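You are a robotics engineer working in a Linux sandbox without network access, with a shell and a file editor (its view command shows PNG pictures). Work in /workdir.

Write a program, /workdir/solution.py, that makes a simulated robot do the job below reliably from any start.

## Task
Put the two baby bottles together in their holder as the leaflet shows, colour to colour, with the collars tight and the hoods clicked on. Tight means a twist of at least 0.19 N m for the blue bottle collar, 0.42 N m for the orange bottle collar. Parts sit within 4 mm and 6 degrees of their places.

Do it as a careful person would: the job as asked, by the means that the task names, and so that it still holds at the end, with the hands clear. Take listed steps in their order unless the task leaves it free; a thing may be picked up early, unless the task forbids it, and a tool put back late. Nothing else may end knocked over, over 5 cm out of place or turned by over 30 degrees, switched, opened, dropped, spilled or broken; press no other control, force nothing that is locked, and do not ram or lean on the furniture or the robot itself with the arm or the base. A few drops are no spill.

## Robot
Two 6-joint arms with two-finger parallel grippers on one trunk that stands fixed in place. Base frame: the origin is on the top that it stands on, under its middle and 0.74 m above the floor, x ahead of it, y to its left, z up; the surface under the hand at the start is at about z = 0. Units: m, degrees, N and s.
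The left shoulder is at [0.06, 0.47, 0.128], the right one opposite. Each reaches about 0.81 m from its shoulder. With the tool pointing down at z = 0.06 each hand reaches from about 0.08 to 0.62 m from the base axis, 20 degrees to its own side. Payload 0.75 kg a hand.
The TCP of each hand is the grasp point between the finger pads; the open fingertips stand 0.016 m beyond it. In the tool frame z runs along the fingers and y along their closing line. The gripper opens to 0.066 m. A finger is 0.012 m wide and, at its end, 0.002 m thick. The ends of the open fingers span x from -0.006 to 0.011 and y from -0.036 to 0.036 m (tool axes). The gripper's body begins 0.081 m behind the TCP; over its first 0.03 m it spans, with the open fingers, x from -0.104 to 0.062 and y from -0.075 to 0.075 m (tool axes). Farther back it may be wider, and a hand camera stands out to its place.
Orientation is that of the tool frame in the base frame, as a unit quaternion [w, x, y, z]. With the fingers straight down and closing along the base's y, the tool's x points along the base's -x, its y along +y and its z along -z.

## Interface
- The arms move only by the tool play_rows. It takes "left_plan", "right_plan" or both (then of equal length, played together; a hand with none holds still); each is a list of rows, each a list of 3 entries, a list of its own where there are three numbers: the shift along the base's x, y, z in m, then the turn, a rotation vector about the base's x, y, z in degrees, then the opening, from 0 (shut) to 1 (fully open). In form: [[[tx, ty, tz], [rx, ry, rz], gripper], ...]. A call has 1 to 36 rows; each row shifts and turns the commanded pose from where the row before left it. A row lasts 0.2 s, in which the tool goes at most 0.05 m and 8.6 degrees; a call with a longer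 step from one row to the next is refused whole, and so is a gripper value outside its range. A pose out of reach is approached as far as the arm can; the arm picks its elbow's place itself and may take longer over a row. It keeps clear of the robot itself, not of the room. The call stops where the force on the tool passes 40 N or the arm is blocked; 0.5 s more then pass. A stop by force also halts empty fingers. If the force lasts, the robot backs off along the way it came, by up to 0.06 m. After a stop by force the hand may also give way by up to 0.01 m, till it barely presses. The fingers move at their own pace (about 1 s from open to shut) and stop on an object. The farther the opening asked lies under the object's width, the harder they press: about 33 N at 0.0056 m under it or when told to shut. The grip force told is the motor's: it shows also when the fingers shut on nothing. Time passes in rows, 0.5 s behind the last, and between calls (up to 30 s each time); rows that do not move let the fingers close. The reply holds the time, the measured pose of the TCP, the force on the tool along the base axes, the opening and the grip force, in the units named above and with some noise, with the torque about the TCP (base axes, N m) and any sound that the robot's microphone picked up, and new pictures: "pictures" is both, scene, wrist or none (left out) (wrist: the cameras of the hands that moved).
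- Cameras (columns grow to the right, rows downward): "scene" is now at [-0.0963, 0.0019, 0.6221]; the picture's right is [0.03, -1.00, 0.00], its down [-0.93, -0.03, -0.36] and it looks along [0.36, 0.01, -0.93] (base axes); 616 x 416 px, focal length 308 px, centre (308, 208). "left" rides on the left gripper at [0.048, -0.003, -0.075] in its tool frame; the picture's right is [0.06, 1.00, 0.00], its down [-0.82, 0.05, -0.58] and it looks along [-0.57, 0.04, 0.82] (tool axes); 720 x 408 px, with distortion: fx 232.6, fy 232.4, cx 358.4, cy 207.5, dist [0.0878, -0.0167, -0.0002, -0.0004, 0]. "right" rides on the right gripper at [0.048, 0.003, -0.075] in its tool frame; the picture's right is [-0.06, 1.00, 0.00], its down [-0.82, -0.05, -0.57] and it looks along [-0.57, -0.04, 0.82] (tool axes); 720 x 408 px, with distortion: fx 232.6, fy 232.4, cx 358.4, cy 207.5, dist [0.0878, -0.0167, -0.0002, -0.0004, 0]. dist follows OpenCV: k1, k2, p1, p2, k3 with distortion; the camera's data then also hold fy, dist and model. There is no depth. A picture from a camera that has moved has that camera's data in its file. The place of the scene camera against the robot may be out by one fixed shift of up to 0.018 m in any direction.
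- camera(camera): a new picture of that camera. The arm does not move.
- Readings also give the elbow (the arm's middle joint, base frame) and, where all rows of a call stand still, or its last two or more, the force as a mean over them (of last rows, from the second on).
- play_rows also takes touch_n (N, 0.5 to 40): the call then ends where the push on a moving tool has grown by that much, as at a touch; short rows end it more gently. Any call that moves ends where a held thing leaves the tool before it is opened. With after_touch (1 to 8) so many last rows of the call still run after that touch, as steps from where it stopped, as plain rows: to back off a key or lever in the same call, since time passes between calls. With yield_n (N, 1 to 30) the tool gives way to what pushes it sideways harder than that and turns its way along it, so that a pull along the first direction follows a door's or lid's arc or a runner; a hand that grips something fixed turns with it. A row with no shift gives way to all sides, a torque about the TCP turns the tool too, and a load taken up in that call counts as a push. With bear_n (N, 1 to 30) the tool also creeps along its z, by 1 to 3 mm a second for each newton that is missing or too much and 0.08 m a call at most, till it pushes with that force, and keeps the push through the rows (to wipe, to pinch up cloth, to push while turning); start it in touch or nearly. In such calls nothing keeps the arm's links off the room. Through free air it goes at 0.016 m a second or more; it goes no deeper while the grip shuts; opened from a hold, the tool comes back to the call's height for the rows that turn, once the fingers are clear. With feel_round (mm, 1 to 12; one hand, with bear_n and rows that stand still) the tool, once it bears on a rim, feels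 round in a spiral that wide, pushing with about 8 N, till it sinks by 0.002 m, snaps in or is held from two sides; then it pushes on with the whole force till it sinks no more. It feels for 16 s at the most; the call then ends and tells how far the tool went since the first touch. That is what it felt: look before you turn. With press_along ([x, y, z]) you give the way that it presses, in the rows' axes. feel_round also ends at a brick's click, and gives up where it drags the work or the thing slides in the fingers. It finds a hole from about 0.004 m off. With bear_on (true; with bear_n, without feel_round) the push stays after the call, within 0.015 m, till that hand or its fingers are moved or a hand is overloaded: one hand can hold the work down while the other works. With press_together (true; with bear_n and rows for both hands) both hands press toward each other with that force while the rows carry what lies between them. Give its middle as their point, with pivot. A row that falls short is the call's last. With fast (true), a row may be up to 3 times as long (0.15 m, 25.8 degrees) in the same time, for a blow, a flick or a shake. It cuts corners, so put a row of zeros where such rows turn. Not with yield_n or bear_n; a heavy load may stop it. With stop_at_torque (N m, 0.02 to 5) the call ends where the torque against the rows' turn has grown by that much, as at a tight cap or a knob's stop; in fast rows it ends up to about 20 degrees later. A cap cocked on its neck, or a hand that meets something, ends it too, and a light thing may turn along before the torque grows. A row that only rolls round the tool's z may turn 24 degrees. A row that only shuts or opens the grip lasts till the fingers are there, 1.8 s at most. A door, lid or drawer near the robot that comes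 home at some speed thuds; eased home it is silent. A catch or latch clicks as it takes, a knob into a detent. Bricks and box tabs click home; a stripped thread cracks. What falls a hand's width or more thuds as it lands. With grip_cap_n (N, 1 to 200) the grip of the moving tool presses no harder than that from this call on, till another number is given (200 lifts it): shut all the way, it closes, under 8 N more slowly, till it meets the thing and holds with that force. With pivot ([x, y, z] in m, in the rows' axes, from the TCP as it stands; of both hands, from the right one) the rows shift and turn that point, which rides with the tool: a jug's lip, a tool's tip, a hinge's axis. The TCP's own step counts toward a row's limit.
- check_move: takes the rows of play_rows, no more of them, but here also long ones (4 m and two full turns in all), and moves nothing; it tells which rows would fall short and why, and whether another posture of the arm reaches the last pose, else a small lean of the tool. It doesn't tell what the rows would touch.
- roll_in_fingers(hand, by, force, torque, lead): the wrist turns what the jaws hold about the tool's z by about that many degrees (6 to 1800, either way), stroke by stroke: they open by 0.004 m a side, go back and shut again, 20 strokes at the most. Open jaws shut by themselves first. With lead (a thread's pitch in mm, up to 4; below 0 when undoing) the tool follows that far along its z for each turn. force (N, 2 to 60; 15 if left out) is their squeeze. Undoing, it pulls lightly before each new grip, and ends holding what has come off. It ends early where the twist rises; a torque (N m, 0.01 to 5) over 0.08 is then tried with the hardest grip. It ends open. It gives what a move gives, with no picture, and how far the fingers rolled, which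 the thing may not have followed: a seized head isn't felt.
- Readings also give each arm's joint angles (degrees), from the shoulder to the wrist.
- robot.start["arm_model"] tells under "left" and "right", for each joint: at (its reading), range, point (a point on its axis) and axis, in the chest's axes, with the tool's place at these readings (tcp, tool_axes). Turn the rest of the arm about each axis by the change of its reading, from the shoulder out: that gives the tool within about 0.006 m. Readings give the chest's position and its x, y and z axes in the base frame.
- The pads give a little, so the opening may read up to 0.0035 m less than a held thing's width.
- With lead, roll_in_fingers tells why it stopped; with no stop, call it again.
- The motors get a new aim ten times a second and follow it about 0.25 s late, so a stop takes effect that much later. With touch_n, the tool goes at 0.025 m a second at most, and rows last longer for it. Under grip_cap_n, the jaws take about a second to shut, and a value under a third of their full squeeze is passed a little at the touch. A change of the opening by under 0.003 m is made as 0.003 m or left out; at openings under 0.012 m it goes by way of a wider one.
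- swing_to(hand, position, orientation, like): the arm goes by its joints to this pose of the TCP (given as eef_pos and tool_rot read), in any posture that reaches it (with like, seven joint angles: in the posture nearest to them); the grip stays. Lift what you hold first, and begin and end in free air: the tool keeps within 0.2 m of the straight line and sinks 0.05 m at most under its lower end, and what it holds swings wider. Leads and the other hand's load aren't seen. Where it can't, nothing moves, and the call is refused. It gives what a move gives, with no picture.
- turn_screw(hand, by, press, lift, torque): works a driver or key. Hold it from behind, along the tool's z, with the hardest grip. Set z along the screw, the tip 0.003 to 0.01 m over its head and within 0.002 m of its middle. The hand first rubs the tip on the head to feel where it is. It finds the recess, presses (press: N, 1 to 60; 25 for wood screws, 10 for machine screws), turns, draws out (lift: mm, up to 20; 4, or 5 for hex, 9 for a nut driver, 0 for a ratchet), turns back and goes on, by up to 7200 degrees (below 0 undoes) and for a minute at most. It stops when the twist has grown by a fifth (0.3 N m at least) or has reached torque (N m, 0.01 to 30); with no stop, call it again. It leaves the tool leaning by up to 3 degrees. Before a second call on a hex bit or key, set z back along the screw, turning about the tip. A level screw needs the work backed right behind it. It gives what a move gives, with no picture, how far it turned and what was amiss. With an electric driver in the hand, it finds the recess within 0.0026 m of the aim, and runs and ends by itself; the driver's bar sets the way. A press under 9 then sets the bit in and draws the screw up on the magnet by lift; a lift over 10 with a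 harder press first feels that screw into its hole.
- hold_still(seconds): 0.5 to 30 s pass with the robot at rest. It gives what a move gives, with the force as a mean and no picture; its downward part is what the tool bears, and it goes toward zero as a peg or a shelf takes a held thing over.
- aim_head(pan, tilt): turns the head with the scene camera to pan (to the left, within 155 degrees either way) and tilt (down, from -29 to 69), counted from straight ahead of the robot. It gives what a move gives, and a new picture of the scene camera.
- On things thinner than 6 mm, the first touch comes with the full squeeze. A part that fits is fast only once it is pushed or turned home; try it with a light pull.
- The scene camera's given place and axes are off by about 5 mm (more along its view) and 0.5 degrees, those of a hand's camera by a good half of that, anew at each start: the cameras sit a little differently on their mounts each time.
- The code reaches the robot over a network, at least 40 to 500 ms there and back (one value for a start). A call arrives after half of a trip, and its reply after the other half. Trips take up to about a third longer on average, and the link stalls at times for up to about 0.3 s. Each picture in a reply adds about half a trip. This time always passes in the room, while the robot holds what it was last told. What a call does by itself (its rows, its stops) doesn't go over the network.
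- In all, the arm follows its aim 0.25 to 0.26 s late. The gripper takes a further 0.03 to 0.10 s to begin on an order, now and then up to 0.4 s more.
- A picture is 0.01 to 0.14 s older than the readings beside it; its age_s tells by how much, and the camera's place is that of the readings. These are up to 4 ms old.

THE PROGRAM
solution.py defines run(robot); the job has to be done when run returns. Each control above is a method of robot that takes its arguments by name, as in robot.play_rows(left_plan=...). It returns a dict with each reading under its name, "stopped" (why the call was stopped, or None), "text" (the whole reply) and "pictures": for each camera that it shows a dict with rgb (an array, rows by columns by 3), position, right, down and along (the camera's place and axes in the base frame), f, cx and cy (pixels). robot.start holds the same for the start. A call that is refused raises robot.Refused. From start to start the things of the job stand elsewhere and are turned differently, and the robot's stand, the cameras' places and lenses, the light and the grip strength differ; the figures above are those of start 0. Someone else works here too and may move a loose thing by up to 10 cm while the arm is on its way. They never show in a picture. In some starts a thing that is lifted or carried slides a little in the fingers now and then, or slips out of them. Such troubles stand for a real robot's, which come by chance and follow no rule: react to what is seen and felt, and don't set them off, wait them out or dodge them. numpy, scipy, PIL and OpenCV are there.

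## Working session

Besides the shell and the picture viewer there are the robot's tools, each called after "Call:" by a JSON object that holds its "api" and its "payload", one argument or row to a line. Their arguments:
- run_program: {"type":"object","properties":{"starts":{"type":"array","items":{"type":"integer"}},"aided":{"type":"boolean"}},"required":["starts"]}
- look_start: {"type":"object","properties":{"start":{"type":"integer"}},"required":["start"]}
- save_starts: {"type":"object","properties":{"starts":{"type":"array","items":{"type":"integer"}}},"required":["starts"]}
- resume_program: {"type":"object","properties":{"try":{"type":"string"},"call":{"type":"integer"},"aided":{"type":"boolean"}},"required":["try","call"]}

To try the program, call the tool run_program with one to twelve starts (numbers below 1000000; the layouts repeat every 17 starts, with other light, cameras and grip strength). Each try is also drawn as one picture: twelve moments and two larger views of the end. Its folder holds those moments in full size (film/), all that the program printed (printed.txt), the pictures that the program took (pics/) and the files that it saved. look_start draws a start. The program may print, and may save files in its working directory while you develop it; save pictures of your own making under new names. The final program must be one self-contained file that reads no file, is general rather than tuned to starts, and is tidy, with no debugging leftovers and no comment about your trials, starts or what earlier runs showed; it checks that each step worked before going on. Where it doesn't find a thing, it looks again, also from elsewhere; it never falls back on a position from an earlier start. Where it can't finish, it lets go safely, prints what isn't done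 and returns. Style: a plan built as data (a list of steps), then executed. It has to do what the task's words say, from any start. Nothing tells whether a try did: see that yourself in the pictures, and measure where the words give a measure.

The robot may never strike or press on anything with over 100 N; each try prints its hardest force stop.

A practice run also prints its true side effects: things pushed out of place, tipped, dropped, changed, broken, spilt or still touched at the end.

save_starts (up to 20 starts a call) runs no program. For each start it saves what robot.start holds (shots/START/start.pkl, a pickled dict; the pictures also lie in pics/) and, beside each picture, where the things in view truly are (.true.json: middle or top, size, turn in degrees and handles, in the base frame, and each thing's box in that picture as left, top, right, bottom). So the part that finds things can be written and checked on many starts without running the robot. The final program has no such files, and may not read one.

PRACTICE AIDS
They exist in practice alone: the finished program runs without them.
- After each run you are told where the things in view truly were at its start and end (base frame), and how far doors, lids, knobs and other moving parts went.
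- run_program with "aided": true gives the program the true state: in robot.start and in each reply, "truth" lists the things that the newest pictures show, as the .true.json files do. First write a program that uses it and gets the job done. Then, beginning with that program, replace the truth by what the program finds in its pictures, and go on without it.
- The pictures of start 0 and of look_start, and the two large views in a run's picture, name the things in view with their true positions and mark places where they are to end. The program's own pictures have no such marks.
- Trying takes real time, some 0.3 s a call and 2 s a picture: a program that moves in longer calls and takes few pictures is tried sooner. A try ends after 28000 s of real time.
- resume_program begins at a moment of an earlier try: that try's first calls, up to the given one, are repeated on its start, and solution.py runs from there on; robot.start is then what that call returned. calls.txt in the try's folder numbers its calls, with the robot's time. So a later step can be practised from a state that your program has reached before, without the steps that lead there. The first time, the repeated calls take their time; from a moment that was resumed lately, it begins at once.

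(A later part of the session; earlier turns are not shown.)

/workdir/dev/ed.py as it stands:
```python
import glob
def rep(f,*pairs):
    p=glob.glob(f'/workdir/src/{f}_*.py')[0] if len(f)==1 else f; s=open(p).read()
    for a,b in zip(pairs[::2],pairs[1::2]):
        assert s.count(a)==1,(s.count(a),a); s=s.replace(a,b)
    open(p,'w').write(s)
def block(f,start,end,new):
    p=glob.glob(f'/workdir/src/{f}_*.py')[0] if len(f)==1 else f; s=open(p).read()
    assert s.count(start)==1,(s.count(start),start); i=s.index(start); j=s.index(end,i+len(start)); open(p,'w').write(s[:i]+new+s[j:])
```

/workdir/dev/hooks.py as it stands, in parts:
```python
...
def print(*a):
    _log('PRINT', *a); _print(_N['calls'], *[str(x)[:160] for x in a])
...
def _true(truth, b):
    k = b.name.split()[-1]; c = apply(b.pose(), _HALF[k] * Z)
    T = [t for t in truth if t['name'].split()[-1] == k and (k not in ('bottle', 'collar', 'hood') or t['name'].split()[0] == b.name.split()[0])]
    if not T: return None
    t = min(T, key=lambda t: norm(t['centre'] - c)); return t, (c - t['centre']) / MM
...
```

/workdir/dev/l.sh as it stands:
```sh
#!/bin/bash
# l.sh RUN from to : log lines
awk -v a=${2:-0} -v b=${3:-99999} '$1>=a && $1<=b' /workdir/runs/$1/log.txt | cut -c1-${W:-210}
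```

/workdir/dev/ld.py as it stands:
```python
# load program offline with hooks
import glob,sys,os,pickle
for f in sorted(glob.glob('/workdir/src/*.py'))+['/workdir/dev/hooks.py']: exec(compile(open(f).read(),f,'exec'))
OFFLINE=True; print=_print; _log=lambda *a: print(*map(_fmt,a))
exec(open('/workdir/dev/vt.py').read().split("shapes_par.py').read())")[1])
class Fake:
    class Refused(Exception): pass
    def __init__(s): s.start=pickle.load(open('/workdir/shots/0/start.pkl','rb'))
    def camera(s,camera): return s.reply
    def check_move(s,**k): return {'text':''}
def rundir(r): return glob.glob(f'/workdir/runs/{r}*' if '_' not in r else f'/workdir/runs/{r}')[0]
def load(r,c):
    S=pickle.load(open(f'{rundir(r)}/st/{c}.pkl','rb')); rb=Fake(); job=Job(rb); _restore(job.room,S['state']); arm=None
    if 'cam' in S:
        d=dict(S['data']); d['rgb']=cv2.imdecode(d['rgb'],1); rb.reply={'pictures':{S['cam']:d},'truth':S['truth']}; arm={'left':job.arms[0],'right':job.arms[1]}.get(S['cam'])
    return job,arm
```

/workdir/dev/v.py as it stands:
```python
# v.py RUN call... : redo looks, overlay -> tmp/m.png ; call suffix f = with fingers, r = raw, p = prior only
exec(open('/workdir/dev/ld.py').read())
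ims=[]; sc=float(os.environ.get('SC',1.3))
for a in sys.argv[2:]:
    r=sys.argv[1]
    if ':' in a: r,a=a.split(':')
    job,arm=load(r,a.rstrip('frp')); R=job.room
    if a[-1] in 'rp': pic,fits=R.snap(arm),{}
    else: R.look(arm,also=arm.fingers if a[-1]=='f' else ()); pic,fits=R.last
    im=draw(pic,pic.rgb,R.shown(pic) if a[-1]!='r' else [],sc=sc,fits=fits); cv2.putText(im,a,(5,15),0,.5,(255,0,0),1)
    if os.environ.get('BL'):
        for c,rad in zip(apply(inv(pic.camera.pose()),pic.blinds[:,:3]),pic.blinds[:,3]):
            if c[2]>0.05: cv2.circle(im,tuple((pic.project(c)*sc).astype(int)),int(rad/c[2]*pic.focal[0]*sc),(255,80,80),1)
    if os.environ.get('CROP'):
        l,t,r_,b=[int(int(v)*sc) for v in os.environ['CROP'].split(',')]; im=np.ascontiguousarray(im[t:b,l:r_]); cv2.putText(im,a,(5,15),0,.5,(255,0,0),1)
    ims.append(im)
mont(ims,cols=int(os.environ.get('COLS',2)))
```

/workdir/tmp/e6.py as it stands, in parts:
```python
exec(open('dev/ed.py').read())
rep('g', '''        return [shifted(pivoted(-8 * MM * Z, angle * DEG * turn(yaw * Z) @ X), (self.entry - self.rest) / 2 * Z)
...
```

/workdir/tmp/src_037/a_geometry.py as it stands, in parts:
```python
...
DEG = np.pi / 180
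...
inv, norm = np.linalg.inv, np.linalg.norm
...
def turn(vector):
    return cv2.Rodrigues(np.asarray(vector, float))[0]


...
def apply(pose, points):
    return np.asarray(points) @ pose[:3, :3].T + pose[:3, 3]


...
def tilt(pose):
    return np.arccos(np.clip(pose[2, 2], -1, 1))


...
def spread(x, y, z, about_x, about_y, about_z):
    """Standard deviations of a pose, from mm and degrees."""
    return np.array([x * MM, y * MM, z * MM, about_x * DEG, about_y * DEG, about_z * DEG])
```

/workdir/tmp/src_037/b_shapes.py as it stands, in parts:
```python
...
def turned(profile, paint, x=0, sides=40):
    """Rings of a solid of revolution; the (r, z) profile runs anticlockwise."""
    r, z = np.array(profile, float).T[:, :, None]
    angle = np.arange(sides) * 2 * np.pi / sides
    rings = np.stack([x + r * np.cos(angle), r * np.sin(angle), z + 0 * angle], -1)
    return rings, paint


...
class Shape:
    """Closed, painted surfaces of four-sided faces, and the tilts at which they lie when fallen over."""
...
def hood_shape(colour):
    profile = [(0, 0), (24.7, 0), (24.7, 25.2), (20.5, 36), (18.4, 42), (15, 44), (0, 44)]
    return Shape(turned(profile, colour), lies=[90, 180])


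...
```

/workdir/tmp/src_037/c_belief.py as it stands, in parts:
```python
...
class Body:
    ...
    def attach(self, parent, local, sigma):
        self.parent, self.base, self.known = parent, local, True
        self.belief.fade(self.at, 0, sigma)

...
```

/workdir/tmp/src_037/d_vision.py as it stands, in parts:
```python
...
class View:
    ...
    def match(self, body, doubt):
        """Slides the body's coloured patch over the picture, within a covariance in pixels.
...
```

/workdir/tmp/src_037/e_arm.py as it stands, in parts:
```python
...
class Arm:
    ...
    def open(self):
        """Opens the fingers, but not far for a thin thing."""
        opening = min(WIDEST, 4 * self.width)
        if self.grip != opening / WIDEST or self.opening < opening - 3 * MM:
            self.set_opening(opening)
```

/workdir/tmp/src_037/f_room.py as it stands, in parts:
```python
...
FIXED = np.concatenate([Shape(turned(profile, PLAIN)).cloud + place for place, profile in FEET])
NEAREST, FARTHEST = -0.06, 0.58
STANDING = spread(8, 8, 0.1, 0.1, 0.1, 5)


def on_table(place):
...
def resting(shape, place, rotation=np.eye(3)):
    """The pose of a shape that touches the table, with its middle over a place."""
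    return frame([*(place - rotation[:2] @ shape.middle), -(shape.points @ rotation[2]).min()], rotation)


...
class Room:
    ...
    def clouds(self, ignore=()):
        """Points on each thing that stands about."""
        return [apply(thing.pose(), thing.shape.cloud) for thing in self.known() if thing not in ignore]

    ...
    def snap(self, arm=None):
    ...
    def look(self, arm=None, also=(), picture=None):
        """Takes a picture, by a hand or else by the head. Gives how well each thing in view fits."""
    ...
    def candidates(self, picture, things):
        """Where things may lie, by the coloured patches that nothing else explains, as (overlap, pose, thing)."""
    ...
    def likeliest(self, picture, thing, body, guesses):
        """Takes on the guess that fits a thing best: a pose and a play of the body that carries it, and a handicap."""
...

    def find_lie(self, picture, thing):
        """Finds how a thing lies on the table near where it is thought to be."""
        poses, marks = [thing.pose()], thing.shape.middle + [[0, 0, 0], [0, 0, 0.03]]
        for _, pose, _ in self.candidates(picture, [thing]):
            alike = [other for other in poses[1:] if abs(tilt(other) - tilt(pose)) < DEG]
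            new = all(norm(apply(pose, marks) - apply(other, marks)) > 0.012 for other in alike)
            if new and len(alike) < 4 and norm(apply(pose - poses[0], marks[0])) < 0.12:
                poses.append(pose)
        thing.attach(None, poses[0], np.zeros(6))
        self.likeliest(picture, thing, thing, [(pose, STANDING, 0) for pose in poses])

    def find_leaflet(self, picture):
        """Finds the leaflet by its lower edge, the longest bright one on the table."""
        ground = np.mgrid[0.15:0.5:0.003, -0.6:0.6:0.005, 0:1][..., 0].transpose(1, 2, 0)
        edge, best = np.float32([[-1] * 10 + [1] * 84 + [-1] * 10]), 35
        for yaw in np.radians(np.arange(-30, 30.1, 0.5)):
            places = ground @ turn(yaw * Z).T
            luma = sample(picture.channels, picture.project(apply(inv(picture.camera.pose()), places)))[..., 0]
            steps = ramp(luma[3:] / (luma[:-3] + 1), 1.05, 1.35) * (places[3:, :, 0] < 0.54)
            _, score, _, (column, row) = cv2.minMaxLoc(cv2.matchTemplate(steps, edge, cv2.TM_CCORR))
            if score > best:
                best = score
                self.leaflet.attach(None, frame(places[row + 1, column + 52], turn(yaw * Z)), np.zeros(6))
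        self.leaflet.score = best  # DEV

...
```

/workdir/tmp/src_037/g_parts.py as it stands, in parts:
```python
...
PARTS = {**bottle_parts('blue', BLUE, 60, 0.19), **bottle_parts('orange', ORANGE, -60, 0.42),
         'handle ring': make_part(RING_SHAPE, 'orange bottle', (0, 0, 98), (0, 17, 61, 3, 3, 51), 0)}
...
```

```bash
cd /workdir && export OMP_NUM_THREADS=1 OPENBLAS_NUM_THREADS=1 && cat > tmp/e1.py <<'E'
exec(open('dev/ed.py').read())
block('f','    def find_lie(self, picture, thing):','    def find_leaflet(','''    def find_lie(self, picture, thing):
        """Finds how a thing lies near where it is thought to be: flat on the table, or propped on another."""
        shape = thing.shape
        poses, marks = [thing.pose()], shape.middle + [[0, 0, 0], [0, 0, 0.03]]
        middle = apply(poses[0], shape.middle)
        for _, pose, _ in self.candidates(picture, [thing]):
            alike = [other for other in poses[1:] if abs(tilt(other) - tilt(pose)) < DEG]
            new = all(norm(apply(pose, marks) - apply(other, marks)) > 0.012 for other in alike)
            if new and len(alike) < 4 and norm(apply(pose, shape.middle) - middle) < 0.12:
                poses.append(pose)
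        guesses = [(pose, STANDING, 0) for pose in poses]
        if norm(np.concatenate([FIXED] + self.clouds([thing])) - middle, axis=1).min() < shape.radius + 0.01:
            poses += [resting(shape, middle[:2], turn(20 * DEG * turn(yaw * Z) @ X) @ pose[:3, :3])
                      for pose in poses[1:] if abs(pose[2, 2]) > 0.99 for yaw in np.radians(range(0, 360, 45))]
            guesses += [(pose, PROPPED, 0.12) for pose in poses]
        thing.attach(None, poses[0], np.zeros(6))
        self.likeliest(picture, thing, thing, guesses)

''')
rep('f',"STANDING = spread(8, 8, 0.1, 0.1, 0.1, 5)\n","STANDING = spread(8, 8, 0.1, 0.1, 0.1, 5)\nPROPPED = spread(8, 8, 3, 10, 10, 10)\n")
E
python3 tmp/e1.py; cat > dev/exam.py <<'E'
# replays every examine of a loose part: python3 dev/exam.py GLOB...
exec(open('dev/ld.py').read())
import re,time
_log=lambda *a:None
for d in [d for g in sys.argv[1:] for d in sorted(glob.glob(f'runs/{g}*'))]:
    for l in open(d+'/log.txt'):
        m=re.match(r'(\d+) examined (.*?) ([\d.]+) ',l)
        if not m: continue
        try: job,arm=load(d[5:],int(m[1]))
        except Exception as e: continue
        thing=job.things[m[2]]
        if thing.parent or thing.name not in PARTS or not job.robot.reply['truth']: continue
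        t0=time.time(); pic=job.room.snap(arm); thing.doubtful=True; job.room.find_lie(pic,thing); fit=job.room.look(arm,picture=pic).get(thing,0); t=_true(job.robot.reply['truth'],thing)
        print(d[5:],m[1],m[2],'was',m[3],'now',round(fit,2),'tilt',round(tilt(thing.pose())/DEG),t and (t[0]['tilt'],t[1].round(0).tolist()),round(time.time()-t0),'s',flush=True)
E
(python3 dev/exam.py 037 > tmp/o1.txt &  python3 dev/exam.py 035 034 033 032 > tmp/o2.txt; wait); cat tmp/o1.txt tmp/o2.txt
```

```text
037_start17 81 orange bottle was 1 now 1.0 tilt 90 (90, [-5.0, -1.0, -0.0]) 4 s
037_start17 577 orange hood was 0.9765 now 0.98 tilt 90 (90, [-6.0, 0.0, -0.0]) 3 s
037_start17 604 orange hood was 0.9518 now 0.95 tilt 0 (0, [-6.0, 0.0, -0.0]) 3 s
037_start18 150 blue teat was 0.7544 now 0.95 tilt 20 (33, [2.0, -4.0, 1.0]) 7 s
037_start18 164 blue teat was 0.6102 now 1.0 tilt 29 (33, [-4.0, -5.0, -1.0]) 7 s
037_start18 181 blue teat was 0.7833 now 1.0 tilt 28 (33, [1.0, -3.0, -1.0]) 8 s
037_start18 208 blue teat was 0.9836 now 0.98 tilt 132 (28, [3.0, -16.0, -21.0]) 4 s
037_start18 230 blue teat was 0.75 now 1.0 tilt 17 (15, [2.0, 0.0, -2.0]) 8 s
037_start18 249 blue teat was 0.7869 now 0.82 tilt 111 (15, [0.0, -10.0, -11.0]) 8 s
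037_start20 116 orange bottle was 0.5179 now 0.5 tilt 0 (12, [8.0, 1.0, -10.0]) 8 s
037_start20 130 handle ring was 0 now 0 tilt 0 (60, [19.0, -5.0, -47.0]) 10 s
037_start20 144 orange bottle was 0 now 0 tilt 90 (12, [13.0, -46.0, -40.0]) 11 s
037_start20 149 handle ring was 0 now 0 tilt 69 (51, [-17.0, 88.0, -62.0]) 12 s
037_start20 163 orange bottle was 0.55 now 0.55 tilt 90 (14, [-10.0, 62.0, -41.0]) 8 s
037_start20 177 orange bottle was 0 now 0 tilt 90 (57, [-24.0, 22.0, -35.0]) 9 s
037_start20 191 orange bottle was 1 now 0.98 tilt 90 (90, [1.0, -0.0, -0.0]) 6 s
037_start20 196 handle ring was 0.9072 now 0.91 tilt 69 (69, [1.0, 1.0, 0.0]) 2 s
037_start20 418 blue collar was 0.5 now 0.89 tilt 165 (166, [2.0, 1.0, 1.0]) 8 s
037_start20 492 blue collar was 0.4712 now 0.85 tilt 166 (166, [1.0, 1.0, 2.0]) 9 s
037_start20 566 blue collar was 0.4804 now 0.87 tilt 166 (166, [1.0, 2.0, 2.0]) 9 s
037_start20 640 blue collar was 0.4608 now 0.88 tilt 166 (166, [1.0, 1.0, 2.0]) 8 s
037_start20 714 blue collar was 0.4327 now 0.88 tilt 166 (166, [1.0, 2.0, 2.0]) 8 s
037_start20 788 blue collar was 0.4808 now 0.86 tilt 165 (166, [1.0, 2.0, 2.0]) 9 s
037_start20 862 blue collar was 0.5048 now 0.87 tilt 165 (166, [1.0, 2.0, 2.0]) 9 s
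037_start21 79 orange bottle was 0.9394 now 0.94 tilt 90 (90, [-4.0, 0.0, -0.0]) 2 s
037_start23 206 orange teat was 0.9815 now 0.98 tilt 0 (0, [3.0, 0.0, -0.0]) 3 s
037_start23 564 orange hood was 0.6322 now 0.62 tilt 90 (112, [4.0, 4.0, -0.0]) 4 s
037_start23 578 orange hood was 0.6092 now 0.61 tilt 90 (112, [4.0, 3.0, -0.0]) 5 s
037_start23 609 orange hood was 0.7294 now 0.71 tilt 90 (112, [1.0, -1.0, -0.0]) 3 s
037_start23 627 orange hood was 0.6667 now 0.65 tilt 90 (112, [1.0, -1.0, -0.0]) 3 s
037_start23 641 orange hood was 0.9157 now 0.53 tilt 90 (112, [-0.0, -2.0, -0.0]) 3 s
037_start23 674 orange hood was 1 now 1.0 tilt 0 (0, [2.0, -1.0, -0.0]) 3 s
037_start36 453 blue hood was 0.9405 now 0.92 tilt 90 (90, [-4.0, 0.0, -0.0]) 1 s
037_start36 499 blue hood was 0.9036 now 0.9 tilt 0 (0, [-1.0, 0.0, -0.0]) 4 s
035_start33 49 blue bottle was 1 now 0.98 tilt 90 (90, [-3.0, -3.0, -0.0]) 6 s
035_start33 235 orange teat was 1 now 1.0 tilt 111 (111, [-6.0, -4.0, 0.0]) 2 s
035_start33 255 orange teat was 1 now 1.0 tilt 111 (111, [-7.0, -4.0, 0.0]) 3 s
035_start33 284 orange teat was 0.9844 now 0.98 tilt 111 (111, [-7.0, -4.0, 0.0]) 3 s
035_start33 317 orange teat was 1 now 1.0 tilt 0 (0, [-7.0, -4.0, -1.0]) 3 s
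035_start33 438 orange collar was 0.8687 now 0.87 tilt 180 (180, [-4.0, -2.0, -1.0]) 10 s
035_start33 476 orange collar was 0.91 now 0.9 tilt 180 (180, [-4.0, -1.0, -1.0]) 5 s
035_start36 114 handle ring was 0.981 now 0.99 tilt 69 (69, [1.0, -2.0, 0.0]) 2 s
035_start36 524 blue hood was 0.9881 now 0.98 tilt 90 (90, [1.0, 0.0, -0.0]) 2 s
035_start36 568 blue hood was 0.6076 now 0.61 tilt 0 (112, [-3.0, -0.0, -3.0]) 4 s
035_start36 582 blue hood was 0.6118 now 0.6 tilt 90 (112, [-2.0, -1.0, -0.0]) 5 s
035_start36 614 blue hood was 0.8989 now 0.89 tilt 180 (180, [-1.0, -0.0, 0.0]) 2 s
035_start36 647 blue hood was 0.9535 now 0.95 tilt 90 (90, [-3.0, 0.0, -0.0]) 3 s
035_start36 677 blue hood was 0.8659 now 0.85 tilt 0 (0, [-2.0, 0.0, -0.0]) 4 s
034_start135 30 blue teat was 0.8421 now 0.86 tilt 0 (0, [1.0, -2.0, -1.0]) 5 s
034_start34 604 blue hood was 0.9655 now 0.98 tilt 90 (90, [-6.0, -0.0, -0.0]) 3 s
034_start34 636 blue hood was 0.9 now 0.9 tilt 0 (0, [-6.0, 1.0, -0.0]) 3 s
033_start27 137 blue teat was 1 now 1.0 tilt 0 (0, [0.0, -2.0, -0.0]) 2 s
033_start28 107 handle ring was 0.9457 now 0.96 tilt 69 (69, [5.0, -2.0, 0.0]) 3 s
033_start30 46 blue bottle was 0.9565 now 0.96 tilt 0 (0, [0.0, -0.0, -1.0]) 3 s
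033_start31 30 blue teat was 0.7895 now 0.79 tilt 0 (0, [-0.0, 0.0, -1.0]) 2 s
033_start31 139 blue teat was 0.7857 now 0.79 tilt 0 (0, [-1.0, -0.0, -0.0]) 2 s
032_start113 101 handle ring was 0.9948 now 0.99 tilt 0 (0, [6.0, -2.0, 0.0]) 2 s
032_start114 81 orange bottle was 0.9778 now 0.98 tilt 0 (0, [2.0, 1.0, -1.0]) 4 s
```

```bash
cd /workdir && export OMP_NUM_THREADS=1 OPENBLAS_NUM_THREADS=1 && grep -c PROPPED src/f_room.py && cat > tmp/e1.py <<'E'
exec(open('dev/ed.py').read())
rep('b',"return Shape(turned(profile, colour), lies=[90, 180])","return Shape(turned(profile, colour), lies=[90, 112, 180])")
E
python3 tmp/e1.py; python3 dev/build.py "DROPS={2878:{'blue collar':('take',0.06,20),'blue teat':('aside',0,0)},3760:{'blue collar':('aside',0,0),'orange teat':('aside',0,0)},3472:{'blue bottle':('over',0,0),'orange teat':('take',0.08,0),'orange hood':('take',0.08,10)},3738:{'blue teat':('aside',0,0),'orange hood':('aside',0,0)},3038:{'blue bottle':('aside',0,0),'blue hood':('aside',0,0)},3436:{'orange teat':('aside',0,0),'orange collar':('aside',0,0)},3681:{'blue teat':('over',0,0),'blue collar':('aside',0,0)},2867:{'orange bottle':('aside',0,0),'orange hood':('aside',0,0)}}"
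```

```text
2
2054 lines
```

Call:
{"api": "run_program", "payload": {
  "starts": [18,20,23,24,25,26,27,28],
  "aided": true
}}

```text
start 18: the program ran to its end; ended at 1364 s after 625 calls; force stops 0; side effects: none; picture: runs/038_start18/film.png
truly, at the start (base frame, m): bottle holder middle [0.188, -0.098, 0.015], turned -89.0 degrees; blue baby bottle middle [0.07, 0.126, 0.058], turned 123.0 degrees; bottle teat middle [0.064, 0.237, 0.021], turned -154.0 degrees; orange baby bottle middle [0.309, -0.204, 0.058], turned -161.0 degrees; bottle teat middle [0.075, -0.242, 0.021], turned -31.0 degrees; orange handle ring middle [0.246, -0.494, 0.025], turned 132.0 degrees; blue bottle collar middle [0.119, -0.329, 0.009], turned -84.0 degrees; blue bottle hood middle [0.208, 0.282, 0.022], turned 79.0 degrees; orange bottle collar middle [0.296, 0.14, 0.009], turned -34.0 degrees; orange bottle hood middle [0.333, -0.29, 0.022], turned -177.0 degrees; leaflet middle [0.487, -0.166, 0.133], turned -92.0 degrees
truly, at the end (base frame, m): bottle holder middle [0.187, -0.098, 0.015], turned -90.0 degrees; blue baby bottle middle [0.187, -0.039, 0.064], turned 88.0 degrees; orange baby bottle middle [0.186, -0.159, 0.064], turned -148.0 degrees; bottle teat middle [0.186, -0.159, 0.137], turned 8.0 degrees; orange handle ring middle [0.186, -0.159, 0.085], turned -90.0 degrees; blue bottle collar middle [0.187, -0.039, 0.119], turned -144.0 degrees; blue bottle hood middle [0.187, -0.039, 0.143], turned 50.0 degrees; orange bottle collar middle [0.186, -0.159, 0.118], turned -53.0 degrees; orange bottle hood middle [0.186, -0.159, 0.143], turned -151.0 degrees; mug middle [0.53, 0.42, 0.048], turned -50.0 degrees; leaflet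 middle [0.487, -0.166, 0.133], turned -92.0 degrees
136 Trying to fit the blue teat: dev drop
179 Trying to fit the orange teat: the orange teat has moved
225 Trying to fit the blue collar: dev drop
625 Both bottles are put together.
625 pics 138 real 1740 cpu 151

start 20: the program ran to its end; ended at 1658 s after 685 calls; force stops 0; side effects: none; picture: runs/038_start20/film.png
truly, at the start (base frame, m): bottle holder middle [0.175, -0.029, 0.015], turned 102.0 degrees; blue baby bottle middle [0.077, 0.231, 0.058], turned -172.0 degrees; bottle teat middle [0.323, 0.273, 0.021], turned -180.0 degrees; orange baby bottle middle [0.315, -0.087, 0.058], turned 165.0 degrees; bottle teat middle [0.208, 0.135, 0.021], turned -7.0 degrees; orange handle ring middle [0.218, -0.243, 0.025], turned 173.0 degrees; blue bottle collar middle [0.22, -0.464, 0.009], turned -30.0 degrees; blue bottle hood middle [0.24, 0.274, 0.022], turned 40.0 degrees; orange bottle collar middle [0.311, 0.102, 0.009], turned 94.0 degrees; orange bottle hood middle [0.063, -0.21, 0.022], turned 36.0 degrees; leaflet middle [0.491, -0.05, 0.133], turned -97.0 degrees; mug middle [0.53, 0.52, 0.048], turned -50.0 degrees
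truly, at the end (base frame, m): bottle holder middle [0.175, -0.029, 0.015], turned 102.0 degrees; blue baby bottle middle [0.163, 0.029, 0.064], turned 132.0 degrees; orange baby bottle middle [0.187, -0.088, 0.064], turned 177.0 degrees; bottle teat middle [0.187, -0.088, 0.137], turned 4.0 degrees; orange handle ring middle [0.186, -0.088, 0.085], turned -80.0 degrees; blue bottle collar middle [0.163, 0.029, 0.119], turned -45.0 degrees; blue bottle hood middle [0.163, 0.029, 0.143], turned 5.0 degrees; orange bottle collar middle [0.187, -0.088, 0.118], turned 73.0 degrees; orange bottle hood middle [0.187, -0.088, 0.143], turned 18.0 degrees; mug middle [0.53, 0.52, 0.048], turned -50.0 degrees
160 Trying to fit the orange teat: dev drop
237 Trying to fit the blue collar: dev drop
576 Trying to fit the blue hood: the blue hood is not where it was
685 Both bottles are put together.
685 pics 148 real 2074 cpu 165

start 23: the program ran to its end; ended at 1724 s after 667 calls; force stops 0; side effects: none; picture: runs/038_start23/film.png
truly, at the start (base frame, m): bottle holder middle [0.193, 0.08, 0.015], turned 72.0 degrees; blue baby bottle middle [0.258, 0.386, 0.058], turned 55.0 degrees; bottle teat middle [0.038, 0.21, 0.021], turned -57.0 degrees; orange baby bottle middle [0.322, -0.084, 0.058], turned 103.0 degrees; bottle teat middle [0.058, -0.173, 0.021], turned -170.0 degrees; orange handle ring middle [0.221, -0.435, 0.025], turned -127.0 degrees; blue bottle collar middle [0.038, -0.281, 0.009], turned 71.0 degrees; blue bottle hood middle [0.137, 0.299, 0.022], turned -37.0 degrees; orange bottle collar middle [0.244, 0.275, 0.009], turned -22.0 degrees; orange bottle hood middle [0.181, -0.138, 0.022], turned -61.0 degrees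; leaflet middle [0.488, -0.024, 0.133], turned -93.0 degrees; mug middle [0.53, 0.52, 0.048], turned -50.0 degrees
truly, at the end (base frame, m): bottle holder middle [0.193, 0.08, 0.015], turned 72.0 degrees; blue baby bottle middle [0.211, 0.137, 0.064], turned -56.0 degrees; orange baby bottle middle [0.175, 0.024, 0.064], turned 119.0 degrees; orange handle ring middle [0.176, 0.025, 0.085], turned -109.0 degrees; blue bottle collar middle [0.211, 0.137, 0.119], turned -145.0 degrees; blue bottle hood middle [0.211, 0.137, 0.143], turned -38.0 degrees; orange bottle collar middle [0.175, 0.024, 0.118], turned -50.0 degrees; orange bottle hood middle [0.175, 0.024, 0.143], turned 2.0 degrees; mug middle [0.53, 0.52, 0.048], turned -50.0 degrees
43 Trying to fit the blue bottle: dev drop
206 Trying to fit the orange teat: dev drop
250 Trying to fit the blue collar: the blue collar has moved
572 Trying to fit the orange hood: dev drop
667 Both bottles are put together.
667 pics 145 real 2093 cpu 156

start 24: the program ran to its end; ended at 2116 s after 1042 calls; force stops 1, the hardest at 44 N; side effects: none; picture: runs/038_start24/film.png
truly, at the start (base frame, m): bottle holder middle [0.164, 0.094, 0.015], turned -99.0 degrees; blue baby bottle middle [0.209, 0.482, 0.058], turned 166.0 degrees; bottle teat middle [0.165, 0.289, 0.021], turned 14.0 degrees; orange baby bottle middle [0.292, -0.058, 0.058], turned 18.0 degrees; bottle teat middle [0.006, -0.184, 0.021], turned -115.0 degrees; orange handle ring middle [0.108, -0.094, 0.025], turned 159.0 degrees; blue bottle collar middle [0.146, -0.188, 0.009], turned 20.0 degrees; blue bottle hood middle [0.302, 0.329, 0.022], turned 164.0 degrees; orange bottle collar middle [0.296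, 0.078, 0.009], turned -179.0 degrees; orange bottle hood middle [0.037, -0.295, 0.022], turned -22.0 degrees; leaflet middle [0.461, 0.046, 0.133], turned -93.0 degrees
truly, at the end (base frame, m): bottle holder middle [0.165, 0.077, 0.015], turned -100.0 degrees; blue baby bottle middle [0.176, 0.136, 0.064], turned 99.0 degrees; bottle teat middle [0.177, 0.125, 0.134], turned 40.0 degrees; orange baby bottle middle [0.154, 0.018, 0.064], turned 37.0 degrees; bottle teat middle [0.155, 0.019, 0.137], turned -141.0 degrees; orange handle ring middle [0.154, 0.019, 0.085], turned 80.0 degrees; blue bottle collar middle [0.258, -0.02, 0.009], turned -77.0 degrees; blue bottle hood middle [0.302, 0.329, 0.022], turned 164.0 degrees; orange bottle collar middle [0.296, 0.078, 0.009], turned -179.0 degrees; orange bottle hood middle [0.037, -0.295, 0.022], turned -22.0 degrees; mug middle [0.53, 0.62, 0.048], turned -50.0 degrees
133 Trying to fit the blue teat: dev drop
234 Trying to fit the blue collar: the blue collar does not sit right
318 Trying to fit the blue collar: the blue collar does not go in
434 Trying to fit the blue collar: the blue collar does not go in
535 Trying to fit the blue collar: the blue collar does not go in
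631 Trying to fit the blue collar: the blue collar does not go in
747 Trying to fit the blue collar: the blue collar does not go in
872 Trying to fit the blue collar: the blue collar does not go in
1007 Trying to fit the blue collar: the blue collar does not go in
1042 Not done: fit the blue collar, screw the blue collar, fit the orange collar, screw the orange collar, align the handle ring, tighten the blue collar, tighten th
1042 pics 235 real 3971 cpu 306

start 25: the program ran to its end; ended at 1628 s after 743 calls; force stops 0; side effects: none; picture: runs/038_start25/film.png
truly, at the start (base frame, m): bottle holder middle [0.244, 0.06, 0.015], turned -91.0 degrees; blue baby bottle middle [0.018, 0.302, 0.058], turned -157.0 degrees; bottle teat middle [0.167, 0.327, 0.021], turned -69.0 degrees; orange baby bottle middle [0.033, -0.164, 0.058], turned -59.0 degrees; bottle teat middle [0.124, -0.018, 0.021], turned 62.0 degrees; orange handle ring middle [0.348, -0.267, 0.025], turned -139.0 degrees; blue bottle collar middle [0.033, -0.273, 0.009], turned -34.0 degrees; blue bottle hood middle [0.037, 0.199, 0.022], turned -162.0 degrees; orange bottle collar middle [0.271, 0.392, 0.009], turned 169.0 degrees; orange bottle hood middle [0.131, -0.299, 0.022], turned 171.0 degrees; mug middle [0.53, 0.62, 0.048], turned -50.0 degrees; leaflet middle [0.454, 0.094, 0.133], turned -84.0 degrees
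truly, at the end (base frame, m): bottle holder middle [0.245, 0.06, 0.015], turned -91.0 degrees; blue baby bottle middle [0.246, 0.12, 0.064], turned -70.0 degrees; orange baby bottle middle [0.244, 0.0, 0.064], turned -79.0 degrees; orange handle ring middle [0.244, 0.0, 0.085], turned -91.0 degrees; blue bottle collar middle [0.246, 0.12, 0.119], turned 8.0 degrees; blue bottle hood middle [0.246, 0.12, 0.143], turned -47.0 degrees; orange bottle collar middle [0.244, 0.0, 0.118], turned 125.0 degrees; orange bottle hood middle [0.244, 0.0, 0.143], turned 170.0 degrees; mug middle [0.53, 0.62, 0.048], turned -50.0 degrees; leaflet middle [0.454, 0.094, 0.133], turned -84.0 degrees
38 Trying to fit the blue bottle: dev drop
545 Trying to fit the blue hood: the blue hood has moved
563 Trying to fit the blue hood: dev drop
743 Both bottles are put together.
743 pics 156 real 2111 cpu 178

start 26: the program ran to its end; ended at 2142 s after 734 calls; force stops 0; side effects: none; picture: runs/038_start26/film.png
truly, at the start (base frame, m): bottle holder middle [0.286, 0.189, 0.015], turned 75.0 degrees; blue baby bottle middle [0.153, 0.044, 0.058], turned -18.0 degrees; bottle teat middle [0.171, 0.226, 0.021], turned 68.0 degrees; orange baby bottle middle [0.0, -0.104, 0.058], turned -147.0 degrees; bottle teat middle [0.308, -0.166, 0.021], turned 43.0 degrees; orange handle ring middle [0.216, -0.392, 0.025], turned -32.0 degrees; blue bottle collar middle [0.214, -0.119, 0.009], turned 79.0 degrees; blue bottle hood middle [0.13, 0.331, 0.022], turned -143.0 degrees; orange bottle collar middle [0.064, 0.093, 0.009], turned 162.0 degrees; orange bottle hood middle [0.096, -0.266, 0.022], turned 133.0 degrees; leaflet middle [0.486, 0.006,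 0.133], turned -86.0 degrees; mug middle [0.53, 0.57, 0.048], turned -50.0 degrees
truly, at the end (base frame, m): bottle holder middle [0.286, 0.189, 0.015], turned 75.0 degrees; blue baby bottle middle [0.303, 0.248, 0.064], turned 11.0 degrees; bottle teat middle [0.303, 0.248, 0.137], turned 100.0 degrees; orange baby bottle middle [0.27, 0.132, 0.064], turned -177.0 degrees; bottle teat middle [0.256, 0.094, 0.134], turned 86.0 degrees; orange handle ring middle [0.269, 0.132, 0.085], turned 75.0 degrees; blue bottle collar middle [0.214, -0.119, 0.009], turned 79.0 degrees; blue bottle hood middle [0.13, 0.331, 0.022], turned -143.0 degrees; orange bottle collar middle [0.064, 0.093, 0.009], turned 162.0 degrees; orange bottle hood middle [0.096, -0.266, 0.022], turned 133.0 degrees; mug middle [0.53, 0.57, 0.048], turned -50.0 degrees
191 Trying to fit the orange teat: dev drop
269 Trying to fit the orange teat: the orange teat is nowhere to be seen
348 Trying to fit the orange teat: the orange teat is nowhere to be seen
427 Trying to fit the orange teat: the orange teat is nowhere to be seen
506 Trying to fit the orange teat: the orange teat is nowhere to be seen
580 Trying to fit the orange teat: the orange teat is nowhere to be seen
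654 Trying to fit the orange teat: the orange teat is nowhere to be seen
733 Trying to fit the orange teat: the orange teat is nowhere to be seen
734 Not done: fit the orange teat, fit the blue collar, screw the blue collar, fit the orange collar, screw the orange collar, align the handle ring, tighten the bl
734 pics 213 real 2153 cpu 395

start 27: the program ran to its end; ended at 2725 s after 1007 calls; force stops 7, the hardest at 56 N; side effects: none; picture: runs/038_start27/film.png
truly, at the start (base frame, m): bottle holder middle [0.207, 0.062, 0.015], turned -61.0 degrees; blue baby bottle middle [0.219, 0.228, 0.058], turned 94.0 degrees; bottle teat middle [0.191, 0.414, 0.021], turned -1.0 degrees; orange baby bottle middle [0.145, -0.191, 0.058], turned 81.0 degrees; bottle teat middle [0.061, -0.134, 0.021], turned 95.0 degrees; orange handle ring middle [0.29, -0.245, 0.025], turned 51.0 degrees; blue bottle collar middle [0.116, -0.345, 0.009], turned 56.0 degrees; blue bottle hood middle [0.06, 0.276, 0.022], turned -122.0 degrees; orange bottle collar middle [0.047, 0.093, 0.009], turned 56.0 degrees; orange bottle hood middle [-0.045, -0.226, 0.022], turned 168.0 degrees; leaflet middle [0.441, 0.045, 0.133], turned -90.0 degrees; mug middle [0.48, 0.57, 0.048], turned -50.0 degrees
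truly, at the end (base frame, m): bottle holder middle [0.207, 0.062, 0.015], turned -61.0 degrees; blue baby bottle middle [0.177, 0.113, 0.064], turned 142.0 degrees; bottle teat middle [0.178, 0.114, 0.137], turned 30.0 degrees; orange baby bottle middle [0.235, 0.01, 0.064], turned 79.0 degrees; bottle teat middle [0.236, 0.01, 0.137], turned 78.0 degrees; orange handle ring middle [0.235, 0.009, 0.085], turned 61.0 degrees; blue bottle collar middle [0.177, 0.113, 0.126], turned -105.0 degrees; blue bottle hood middle [0.06, 0.276, 0.022], turned -122.0 degrees; orange bottle collar middle [0.047, 0.093, 0.009], turned 56.0 degrees; orange bottle hood middle [-0.056, -0.232, 0.022], turned -174.0 degrees; mug middle [0.48, 0.57, 0.048], turned -50.0 degrees; leaflet middle [0.441, 0.045, 0.133], turned -90.0 degrees
140 Trying to fit the blue teat: dev drop
249 Trying to fit the blue collar: dev drop
269 Trying to fit the blue collar: a hand is not free
288 Trying to fit the blue collar: the blue bottle is not in its place
323 Trying to fit the blue bottle: the blue bottle is not where it was
399 Trying to fit the blue bottle: the blue bottle is not where it was
464 Trying to fit the blue bottle: the blue bottle does not show in the fingers
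587 Trying to fit the blue teat: the blue teat is nowhere to be seen
656 Trying to fit the blue teat: the blue teat is nowhere to be seen
725 Trying to fit the blue teat: the blue teat is nowhere to be seen
794 Trying to fit the blue teat: the blue teat is nowhere to be seen
868 Trying to fit the blue teat: the blue teat is nowhere to be seen
937 Trying to fit the blue teat: the blue teat is nowhere to be seen
1006 Trying to fit the blue teat: the blue teat is nowhere to be seen
1007 Not done: fit the blue teat, fit the blue collar, screw the blue collar, fit the orange collar, screw the orange collar, align the handle ring, tighten the blue
1007 pics 265 real 3045 cpu 464

start 28: the program ran to its end; ended at 1854 s after 606 calls; force stops 0; side effects: none; picture: runs/038_start28/film.png
truly, at the start (base frame, m): bottle holder middle [0.178, 0.141, 0.015], turned -77.0 degrees; blue baby bottle middle [0.019, 0.143, 0.058], turned -141.0 degrees; bottle teat middle [-0.003, 0.281, 0.021], turned 168.0 degrees; orange baby bottle middle [0.311, 0.117, 0.058], turned 106.0 degrees; bottle teat middle [0.097, -0.04, 0.021], turned -61.0 degrees; orange handle ring middle [0.024, -0.151, 0.025], turned -113.0 degrees; blue bottle collar middle [0.233, -0.345, 0.009], turned -120.0 degrees; blue bottle hood middle [0.298, 0.251, 0.022], turned -3.0 degrees; orange bottle collar middle [0.174, 0.33, 0.009], turned 176.0 degrees; orange bottle hood middle [0.277, -0.227, 0.022], turned 119.0 degrees; leaflet middle [0.469, 0.185, 0.133], turned -94.0 degrees
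truly, at the end (base frame, m): bottle holder middle [0.179, 0.141, 0.015], turned -77.0 degrees; blue baby bottle middle [0.166, 0.198, 0.064], turned -103.0 degrees; bottle teat middle [-0.003, 0.281, 0.021], turned 168.0 degrees; orange baby bottle middle [0.036, 0.142, 0.058], turned 12.0 degrees; bottle teat middle [0.097, -0.04, 0.021], turned -61.0 degrees; orange handle ring middle [0.024, -0.151, 0.025], turned -113.0 degrees; blue bottle collar middle [0.233, -0.345, 0.009], turned -120.0 degrees; blue bottle hood middle [0.299, 0.254, 0.022], turned -1.0 degrees; orange bottle collar middle [0.174, 0.33, 0.009], turned 176.0 degrees; orange bottle hood middle [0.277, -0.227, 0.022], turned 119.0 degrees; leaflet middle [0.47, 0.185, 0.133], turned -94.0 degrees; mug middle [0.53, 0.62, 0.048], turned -50.0 degrees
74 Trying to fit the orange bottle: dev drop
84 Trying to fit the orange bottle: the blue bottle is not in its place
103 Trying to fit the blue bottle: the blue bottle is not where it was
117 Trying to fit the blue bottle: the blue bottle is not where it was
131 Trying to fit the blue bottle: the blue bottle is not where it was
205 Trying to fit the orange bottle: the orange bottle is not where it was
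289 Trying to fit the orange bottle: the orange bottle is nowhere to be seen
368 Trying to fit the orange bottle: the orange bottle is nowhere to be seen
447 Trying to fit the orange bottle: the orange bottle is nowhere to be seen
526 Trying to fit the orange bottle: the orange bottle is nowhere to be seen
605 Trying to fit the orange bottle: the orange bottle is nowhere to be seen
606 Not done: fit the orange bottle, fit the handle ring, fit the blue teat, fit the orange teat, fit the blue collar, screw the blue collar, fit the orange collar,
606 pics 172 real 1876 cpu 334
```

```bash
cd /workdir && cp -r src tmp/src_038; W=190 dev/l.sh 038_start28 74 232 | grep -v "guess\|settle\| go \|STEP"
```

```text
74 PRINT Trying to fit the orange bottle: dev drop
79 look scene n=11 obott 0.61 [15.5, -15.6, -48.1] t90.0/30; bbott 0.11 [6.3, -10.7, -3.5] t0.0/12; mug 0.65 
83 look left n=8 bbott 0.00 [6.2, -10.6, -3.5] t0.1/12 
83 examined blue bottle 0 [np.float64(0.1)]
84 PRINT Trying to fit the orange bottle: the blue bottle is not in its place
86 look scene n=11 obott 0.52 [16.3, -15.6, -48.1] t90.0/30; bbott 1.00 [6.8, 10.9, -9.5] t0.0/12 
90 look left n=5 bcoll 0.61 
90 examined blue bottle 1 [np.float64(12.3)]
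96 look right n=5 obott 0.00 [16.3, -15.6, -48.1] t90.0/30; hold 0.75 [5.1, -1.7, 0.0] t0.1/0; bbott 0.37 
96 examined orange bottle 0 [np.float64(90.0)]
98 offer blue bottle 0.05898 left pitch 10 goal None 0
102 look left n=4  UNKNOWN obott
103 look left n=4  UNKNOWN obott
103 PRINT Trying to fit the blue bottle: the blue bottle is not where it was
107 look scene n=11 obott 0.00 [16.3, -15.6, -48.1] t90.0/30 UNKNOWN obott
111 look left n=5 hold 0.67 UNKNOWN obott
111 examined blue bottle 1 [np.float64(13.0)]
112 offer blue bottle 0.05931 left pitch 10 goal None 0
116 look left n=4  UNKNOWN obott
117 look left n=4  UNKNOWN obott
117 PRINT Trying to fit the blue bottle: the blue bottle is not where it was
121 look scene n=10 mug 0.70 UNKNOWN obott
125 look left n=5 hold 0.52 UNKNOWN obott
125 examined blue bottle 1 [np.float64(13.0)]
126 offer blue bottle 0.4409 left pitch 10 goal None 0
130 look left n=6 hring 0.62 UNKNOWN obott
131 look left n=6 hring 0.63 UNKNOWN obott
131 PRINT Trying to fit the blue bottle: the blue bottle is not where it was
135 look scene n=10 mug 0.67 UNKNOWN obott
139 look left n=6 obott 0.00 [16.3, -15.6, -48.1] t90.0/30 UNKNOWN obott
139 examined blue bottle 0.963 [np.float64(12.9)]
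140 offer blue bottle 0.4518 left pitch 10 goal None 0
144 look left n=7 obott 0.00 [16.3, -15.6, -48.1] t90.0/30 UNKNOWN obott
147 look left n=4 bbott 1.00 [5.2, -0.7, 0.6] t12.8/12; hold 0.87 [5.3, -1.3, 0.0] t0.1/0; obott 0.00 [16.3, -15.6, -48.1] t90.0/30 UNKNOWN obott
149 closed blue bottle 0.0521
153 look left n=3 bbott 1.00 [3.5, -1.2, 0.4] t0.5/1 UNKNOWN obott
156 look left n=5 bbott 1.00 [4.3, -2.2, -0.2] t0.2/1 UNKNOWN obott
158 look left n=5 bbott 1.00 [5.0, -2.4, 0.0] t0.2/1; hring 0.67 UNKNOWN obott
166 lower 17.5 left 17.89 off [-0.205, -0.056] 4.5
167 lower 11 left 10.54 off [0.3, -0.8] 4.8
168 lower 4.5 left 5.393 off [1.1, 0.3] 4.9
169 lower -2 left 1.051 off [0.693, -0.499] 13.9
172 look left n=4 bbott 1.00 [3.9, -2.2, -0.5] t0.4/0; hold 0.93 [3.6, -2.6, 0.1] t0.2/0 UNKNOWN obott
173 confirm blue bottle [-0.8, 0.3, -0.0] 0.4039
175 look scene n=11 obott 1.00 [7.5, 40.2, -0.1] t90.0/90; mug 0.62 
179 look left n=4 obott 1.00 [6.9, 39.0, -0.2] t90.1/90; bhood 0.88 [4.1, -2.2, -0.1] t0.0/0; bbott 1.00 [4.3, -1.8, -0.1] t0.2/0 
179 examined orange bottle 1 [np.float64(90.1)]
180 offer orange bottle 2.609 left pitch 64 goal [0.04, 0.14] 0
184 look left n=3 obott 1.00 [6.8, 39.2, -0.1] t90.0/90; bhood 1.00 [4.0, -2.2, -0.1] t0.0/0 
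187 look left n=3 obott 1.00 [6.8, 39.3, -0.1] t90.1/90; bhood 1.00 [4.0, -2.2, -0.1] t0.0/0; hold 0.89 [3.3, -1.8, 0.1] t0.2/0 
189 closed orange bottle 0.0519
197 look left n=4 obott 0.84 [5.3, 0.5, -42.0] t0.4/179; hold 0.87 [3.4, -1.9, 0.1] t0.1/0 
200 look left n=4 obott 0.85 [4.5, 0.6, -41.3] t0.2/179; hold 0.97 [3.5, -1.9, 0.2] t0.1/0 
201 lower -2 left -1.724 off [0.374, 0.34] 5.4
204 look left n=4 obott 0.00 [4.0, -2.0, -0.5] t0.0/180; hold 0.96 [3.5, -1.8, 0.2] t0.1/0 
205 look left n=4 obott 0.00 [4.0, -2.0, -0.5] t0.0/180; hold 0.97 [3.5, -1.8, 0.2] t0.1/0 
205 PRINT Trying to fit the orange bottle: the orange bottle is not where it was
212 look scene n=10 mug 0.67 
216 look left n=8 obott 0.55 [4.5, 15.7, -0.5] t0.0/180 
216 examined orange bottle 0.5455 [np.float64(0.0)]
220 look left n=6 obott 0.00 [4.5, 15.7, -0.5] t0.0/180 UNKNOWN obott
223 look right n=5 obott 0.00 [4.5, 15.7, -0.5] t0.0/180 UNKNOWN obott
226 look scene n=10  UNKNOWN obott
229 look left n=10 obott 0.00 [4.5, 15.7, -0.5] t0.0/180 UNKNOWN obott
232 look right n=9 obott 0.00 [4.5, 15.7, -0.5] t0.0/180; bteat 0.00 UNKNOWN obott
```

```bash
cd /workdir && export OMP_NUM_THREADS=1 OPENBLAS_NUM_THREADS=1 && W=190 dev/l.sh 038_start28 179 179; rm -f tmp/m.png; python3 dev/v.py 038_start28 79 83 179 184 >/dev/null;  W=190 dev/l.sh 038_start27 240 520 | grep -v "guess\|settle\| go \|STEP\|UNKNOWN" | head -90
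```

```text
179     guess orange bottle 8 0.69 t90.0 /90 [6.8, 39.0, -0.1]
179     guess orange bottle 8 0.69 t90.0 /90 [6.7, 39.1, -0.1]
179     guess orange bottle 8 0.47 t90.0 /90 [4.5, -1.9, -0.1]
179     guess orange bottle 8 0.09 t90.0 /90 [-5.5, -2.7, -0.1]
179     guess orange bottle 8 0.09 t90.0 /90 [12.7, 30.2, -0.1]
179     guess orange bottle 8 0.68 t90.8 /90 [7.3, 38.7, -1.0]
179     guess orange bottle 8 0.68 t91.0 /90 [7.2, 38.8, -0.9]
179     guess orange bottle 8 0.56 t87.9 /90 [3.9, 0.1, 1.0]
179     guess orange bottle 8 0.19 t89.8 /90 [-4.0, -3.1, 1.2]
179     guess orange bottle 8 0.08 t90.0 /90 [12.7, 30.2, -0.1]
179     guess orange bottle 0.3 0.69 t90.1 /90 [6.8, 39.0, -0.2]
179     guess orange bottle 3 0.68 t90.7 /90 [7.2, 38.7, -0.9]
179     guess orange bottle 9 0.67 t90.8 /90 [7.4, 38.5, -1.3]
179 look left n=4 obott 1.00 [6.9, 39.0, -0.2] t90.1/90; bhood 0.88 [4.1, -2.2, -0.1] t0.0/0; bbott 1.00 [4.3, -1.8, -0.1] t0.2/0 
179 examined orange bottle 1 [np.float64(90.1)]
179 go left [0.3, 0.43, 0.268] allowed 0 corners 2  ends 0.04599 0.1672
244 look right n=4 bcoll 0.99 [-0.1, -2.0, 0.1] t0.0/0; bteat 1.00 [-0.2, -1.7, -0.3] t0.2/0 
249 PRINT Trying to fit the blue collar: dev drop
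255    !! ['stopped in row 6 (right hand): the force on the tool passed its limit at 49 N (the readings are from after the stop); the commanded pose is now the measured one']
258    !! ['stopped in row 12 (right hand): the force on the tool passed its limit at 44 N (the readings are from after the stop); the commanded pose is now the measured one']
261    !! ['stopped in row 13 (right hand): the force on the tool passed its limit at 44 N (the readings are from after the stop); the commanded pose is now the measured one']
264    !! ['stopped in row 13 (right hand): the force on the tool passed its limit at 44 N (the readings are from after the stop); the commanded pose is now the measured one']
267    !! ['stopped in row 13 (right hand): the force on the tool passed its limit at 44 N (the readings are from after the stop); the commanded pose is now the measured one']
269    !! ['stopped in row 9 (right hand): the force on the tool passed its limit at 56 N (the readings are from after the stop); the commanded pose is now the measured one']
269 PRINT Trying to fit the blue collar: a hand is not free
274    !! ['stopped in row 35 (right hand): the force on the tool passed its limit at 40 N (the readings are from after the stop); the commanded pose is now the measured one']
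277    !! ['stopped in row 15 (right hand): the held thing left the tool; the commanded pose is now the measured one']
283 look scene n=10 bteat 0.00 [-57.2, 101.4, -0.3] t0.2/0; bbott 0.00 [-1.0, 197.1, 36.6] t0.3/90 
287 look left n=8 bteat 0.00 [-56.3, 102.0, -0.3] t0.1/0; bbott 0.00 [-0.5, 197.9, 36.7] t0.1/90 
287 examined blue bottle 0 [np.float64(0.1)]
288 PRINT Trying to fit the blue collar: the blue bottle is not in its place
295 examined blue collar 0 [np.float64(90.0)]
297 offer blue bottle 3.276 right pitch 80 goal [0.12, -0.12] 0
308 closed blue bottle 0.0528
319 lower -2 left -2.737 off [-0.294, 0.224] 7.1
323 PRINT Trying to fit the blue bottle: the blue bottle is not where it was
326    !! ['heard: thud']
333 examined blue bottle 0.4878 [np.float64(90.0)]
338 examined blue collar 0 [np.float64(90.0)]
339 offer blue bottle 36.69 right pitch 104 goal [0.16, -0.18] 90
348 closed blue bottle 0.0521
356 lower -2 left 0.3576 off [0.3, 1.3] 12.8
365 examined blue bottle 0.9667 [np.float64(90.0)]
370 examined handle ring 0.9744 [np.float64(0.3), np.float64(0.3)]
371 offer blue bottle 2.216 right pitch 64 goal [0.1, -0.22] 0
380 closed blue bottle 0.0521
388 lower -2 left 1.448 off [0.337, 0.311] 12.2
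394 offer blue bottle 0.7074 right pitch 20 goal None 0
399 PRINT Trying to fit the blue bottle: the blue bottle is not where it was
407 examined blue bottle 0.9846 [np.float64(90.0)]
412 examined blue teat 0 [np.float64(111.0)]
413 offer blue bottle 39.58 right pitch 120 goal [0.12, -0.12] 90
414 offer blue bottle 39.91 right pitch 128 goal [0.06, -0.16] 90
415 offer blue bottle 39.92 right pitch 112 goal [0.12, -0.12] 90
416 offer blue bottle 40.6 right pitch 120 goal [0.06, -0.16] 90
417 offer blue bottle 40.62 right pitch 112 goal [0.06, -0.16] 90
418 offer blue bottle 40.67 right pitch 136 goal [0.06, -0.16] 90
427 closed blue bottle 0.0524
435 lower -2 left 0.3473 off [-0.021, 0.507] 9
444 examined blue bottle 1 [np.float64(89.9)]
449 examined blue collar 0 [np.float64(90.0)]
450 offer blue bottle 2.818 right pitch 64 goal [0.06, -0.16] 0
459 closed blue bottle 0.0521
464 PRINT Trying to fit the blue bottle: the blue bottle does not show in the fingers
474 lower -2 left 1.526 off [0.287, -0.388] 8.6
480 offer blue bottle 0.5683 left pitch 20 goal None 0
490 closed blue bottle 0.0526
501 lower 17.5 left 17.26 off [-0.4, 0.9] 5.4
502 lower 11 left 10.26 off [-0.035, 0.543] 3.9
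503 lower 4.5 left 4.029 off [0.006, 0.627] 4.9
504 lower -2 left 0.4464 off [0.5, -0.7] 11.3
507 look left n=5 bbott 1.00 [0.9, -1.4, 0.6] t0.4/0; oteat 0.55 [0.3, -0.5, -0.3] t0.2/0; hring 0.21 [0.3, -0.5, -0.5] t0.0/0 yaw-0.7; hold 0.88 [0.5, -1.3, 0.5] t0.0/0; ocoll 0.96 [0.3, -1
508 confirm blue bottle [0.244, -0.161, 0.64] 0.4087
514 examined blue collar 0 [np.float64(90.0)]
```

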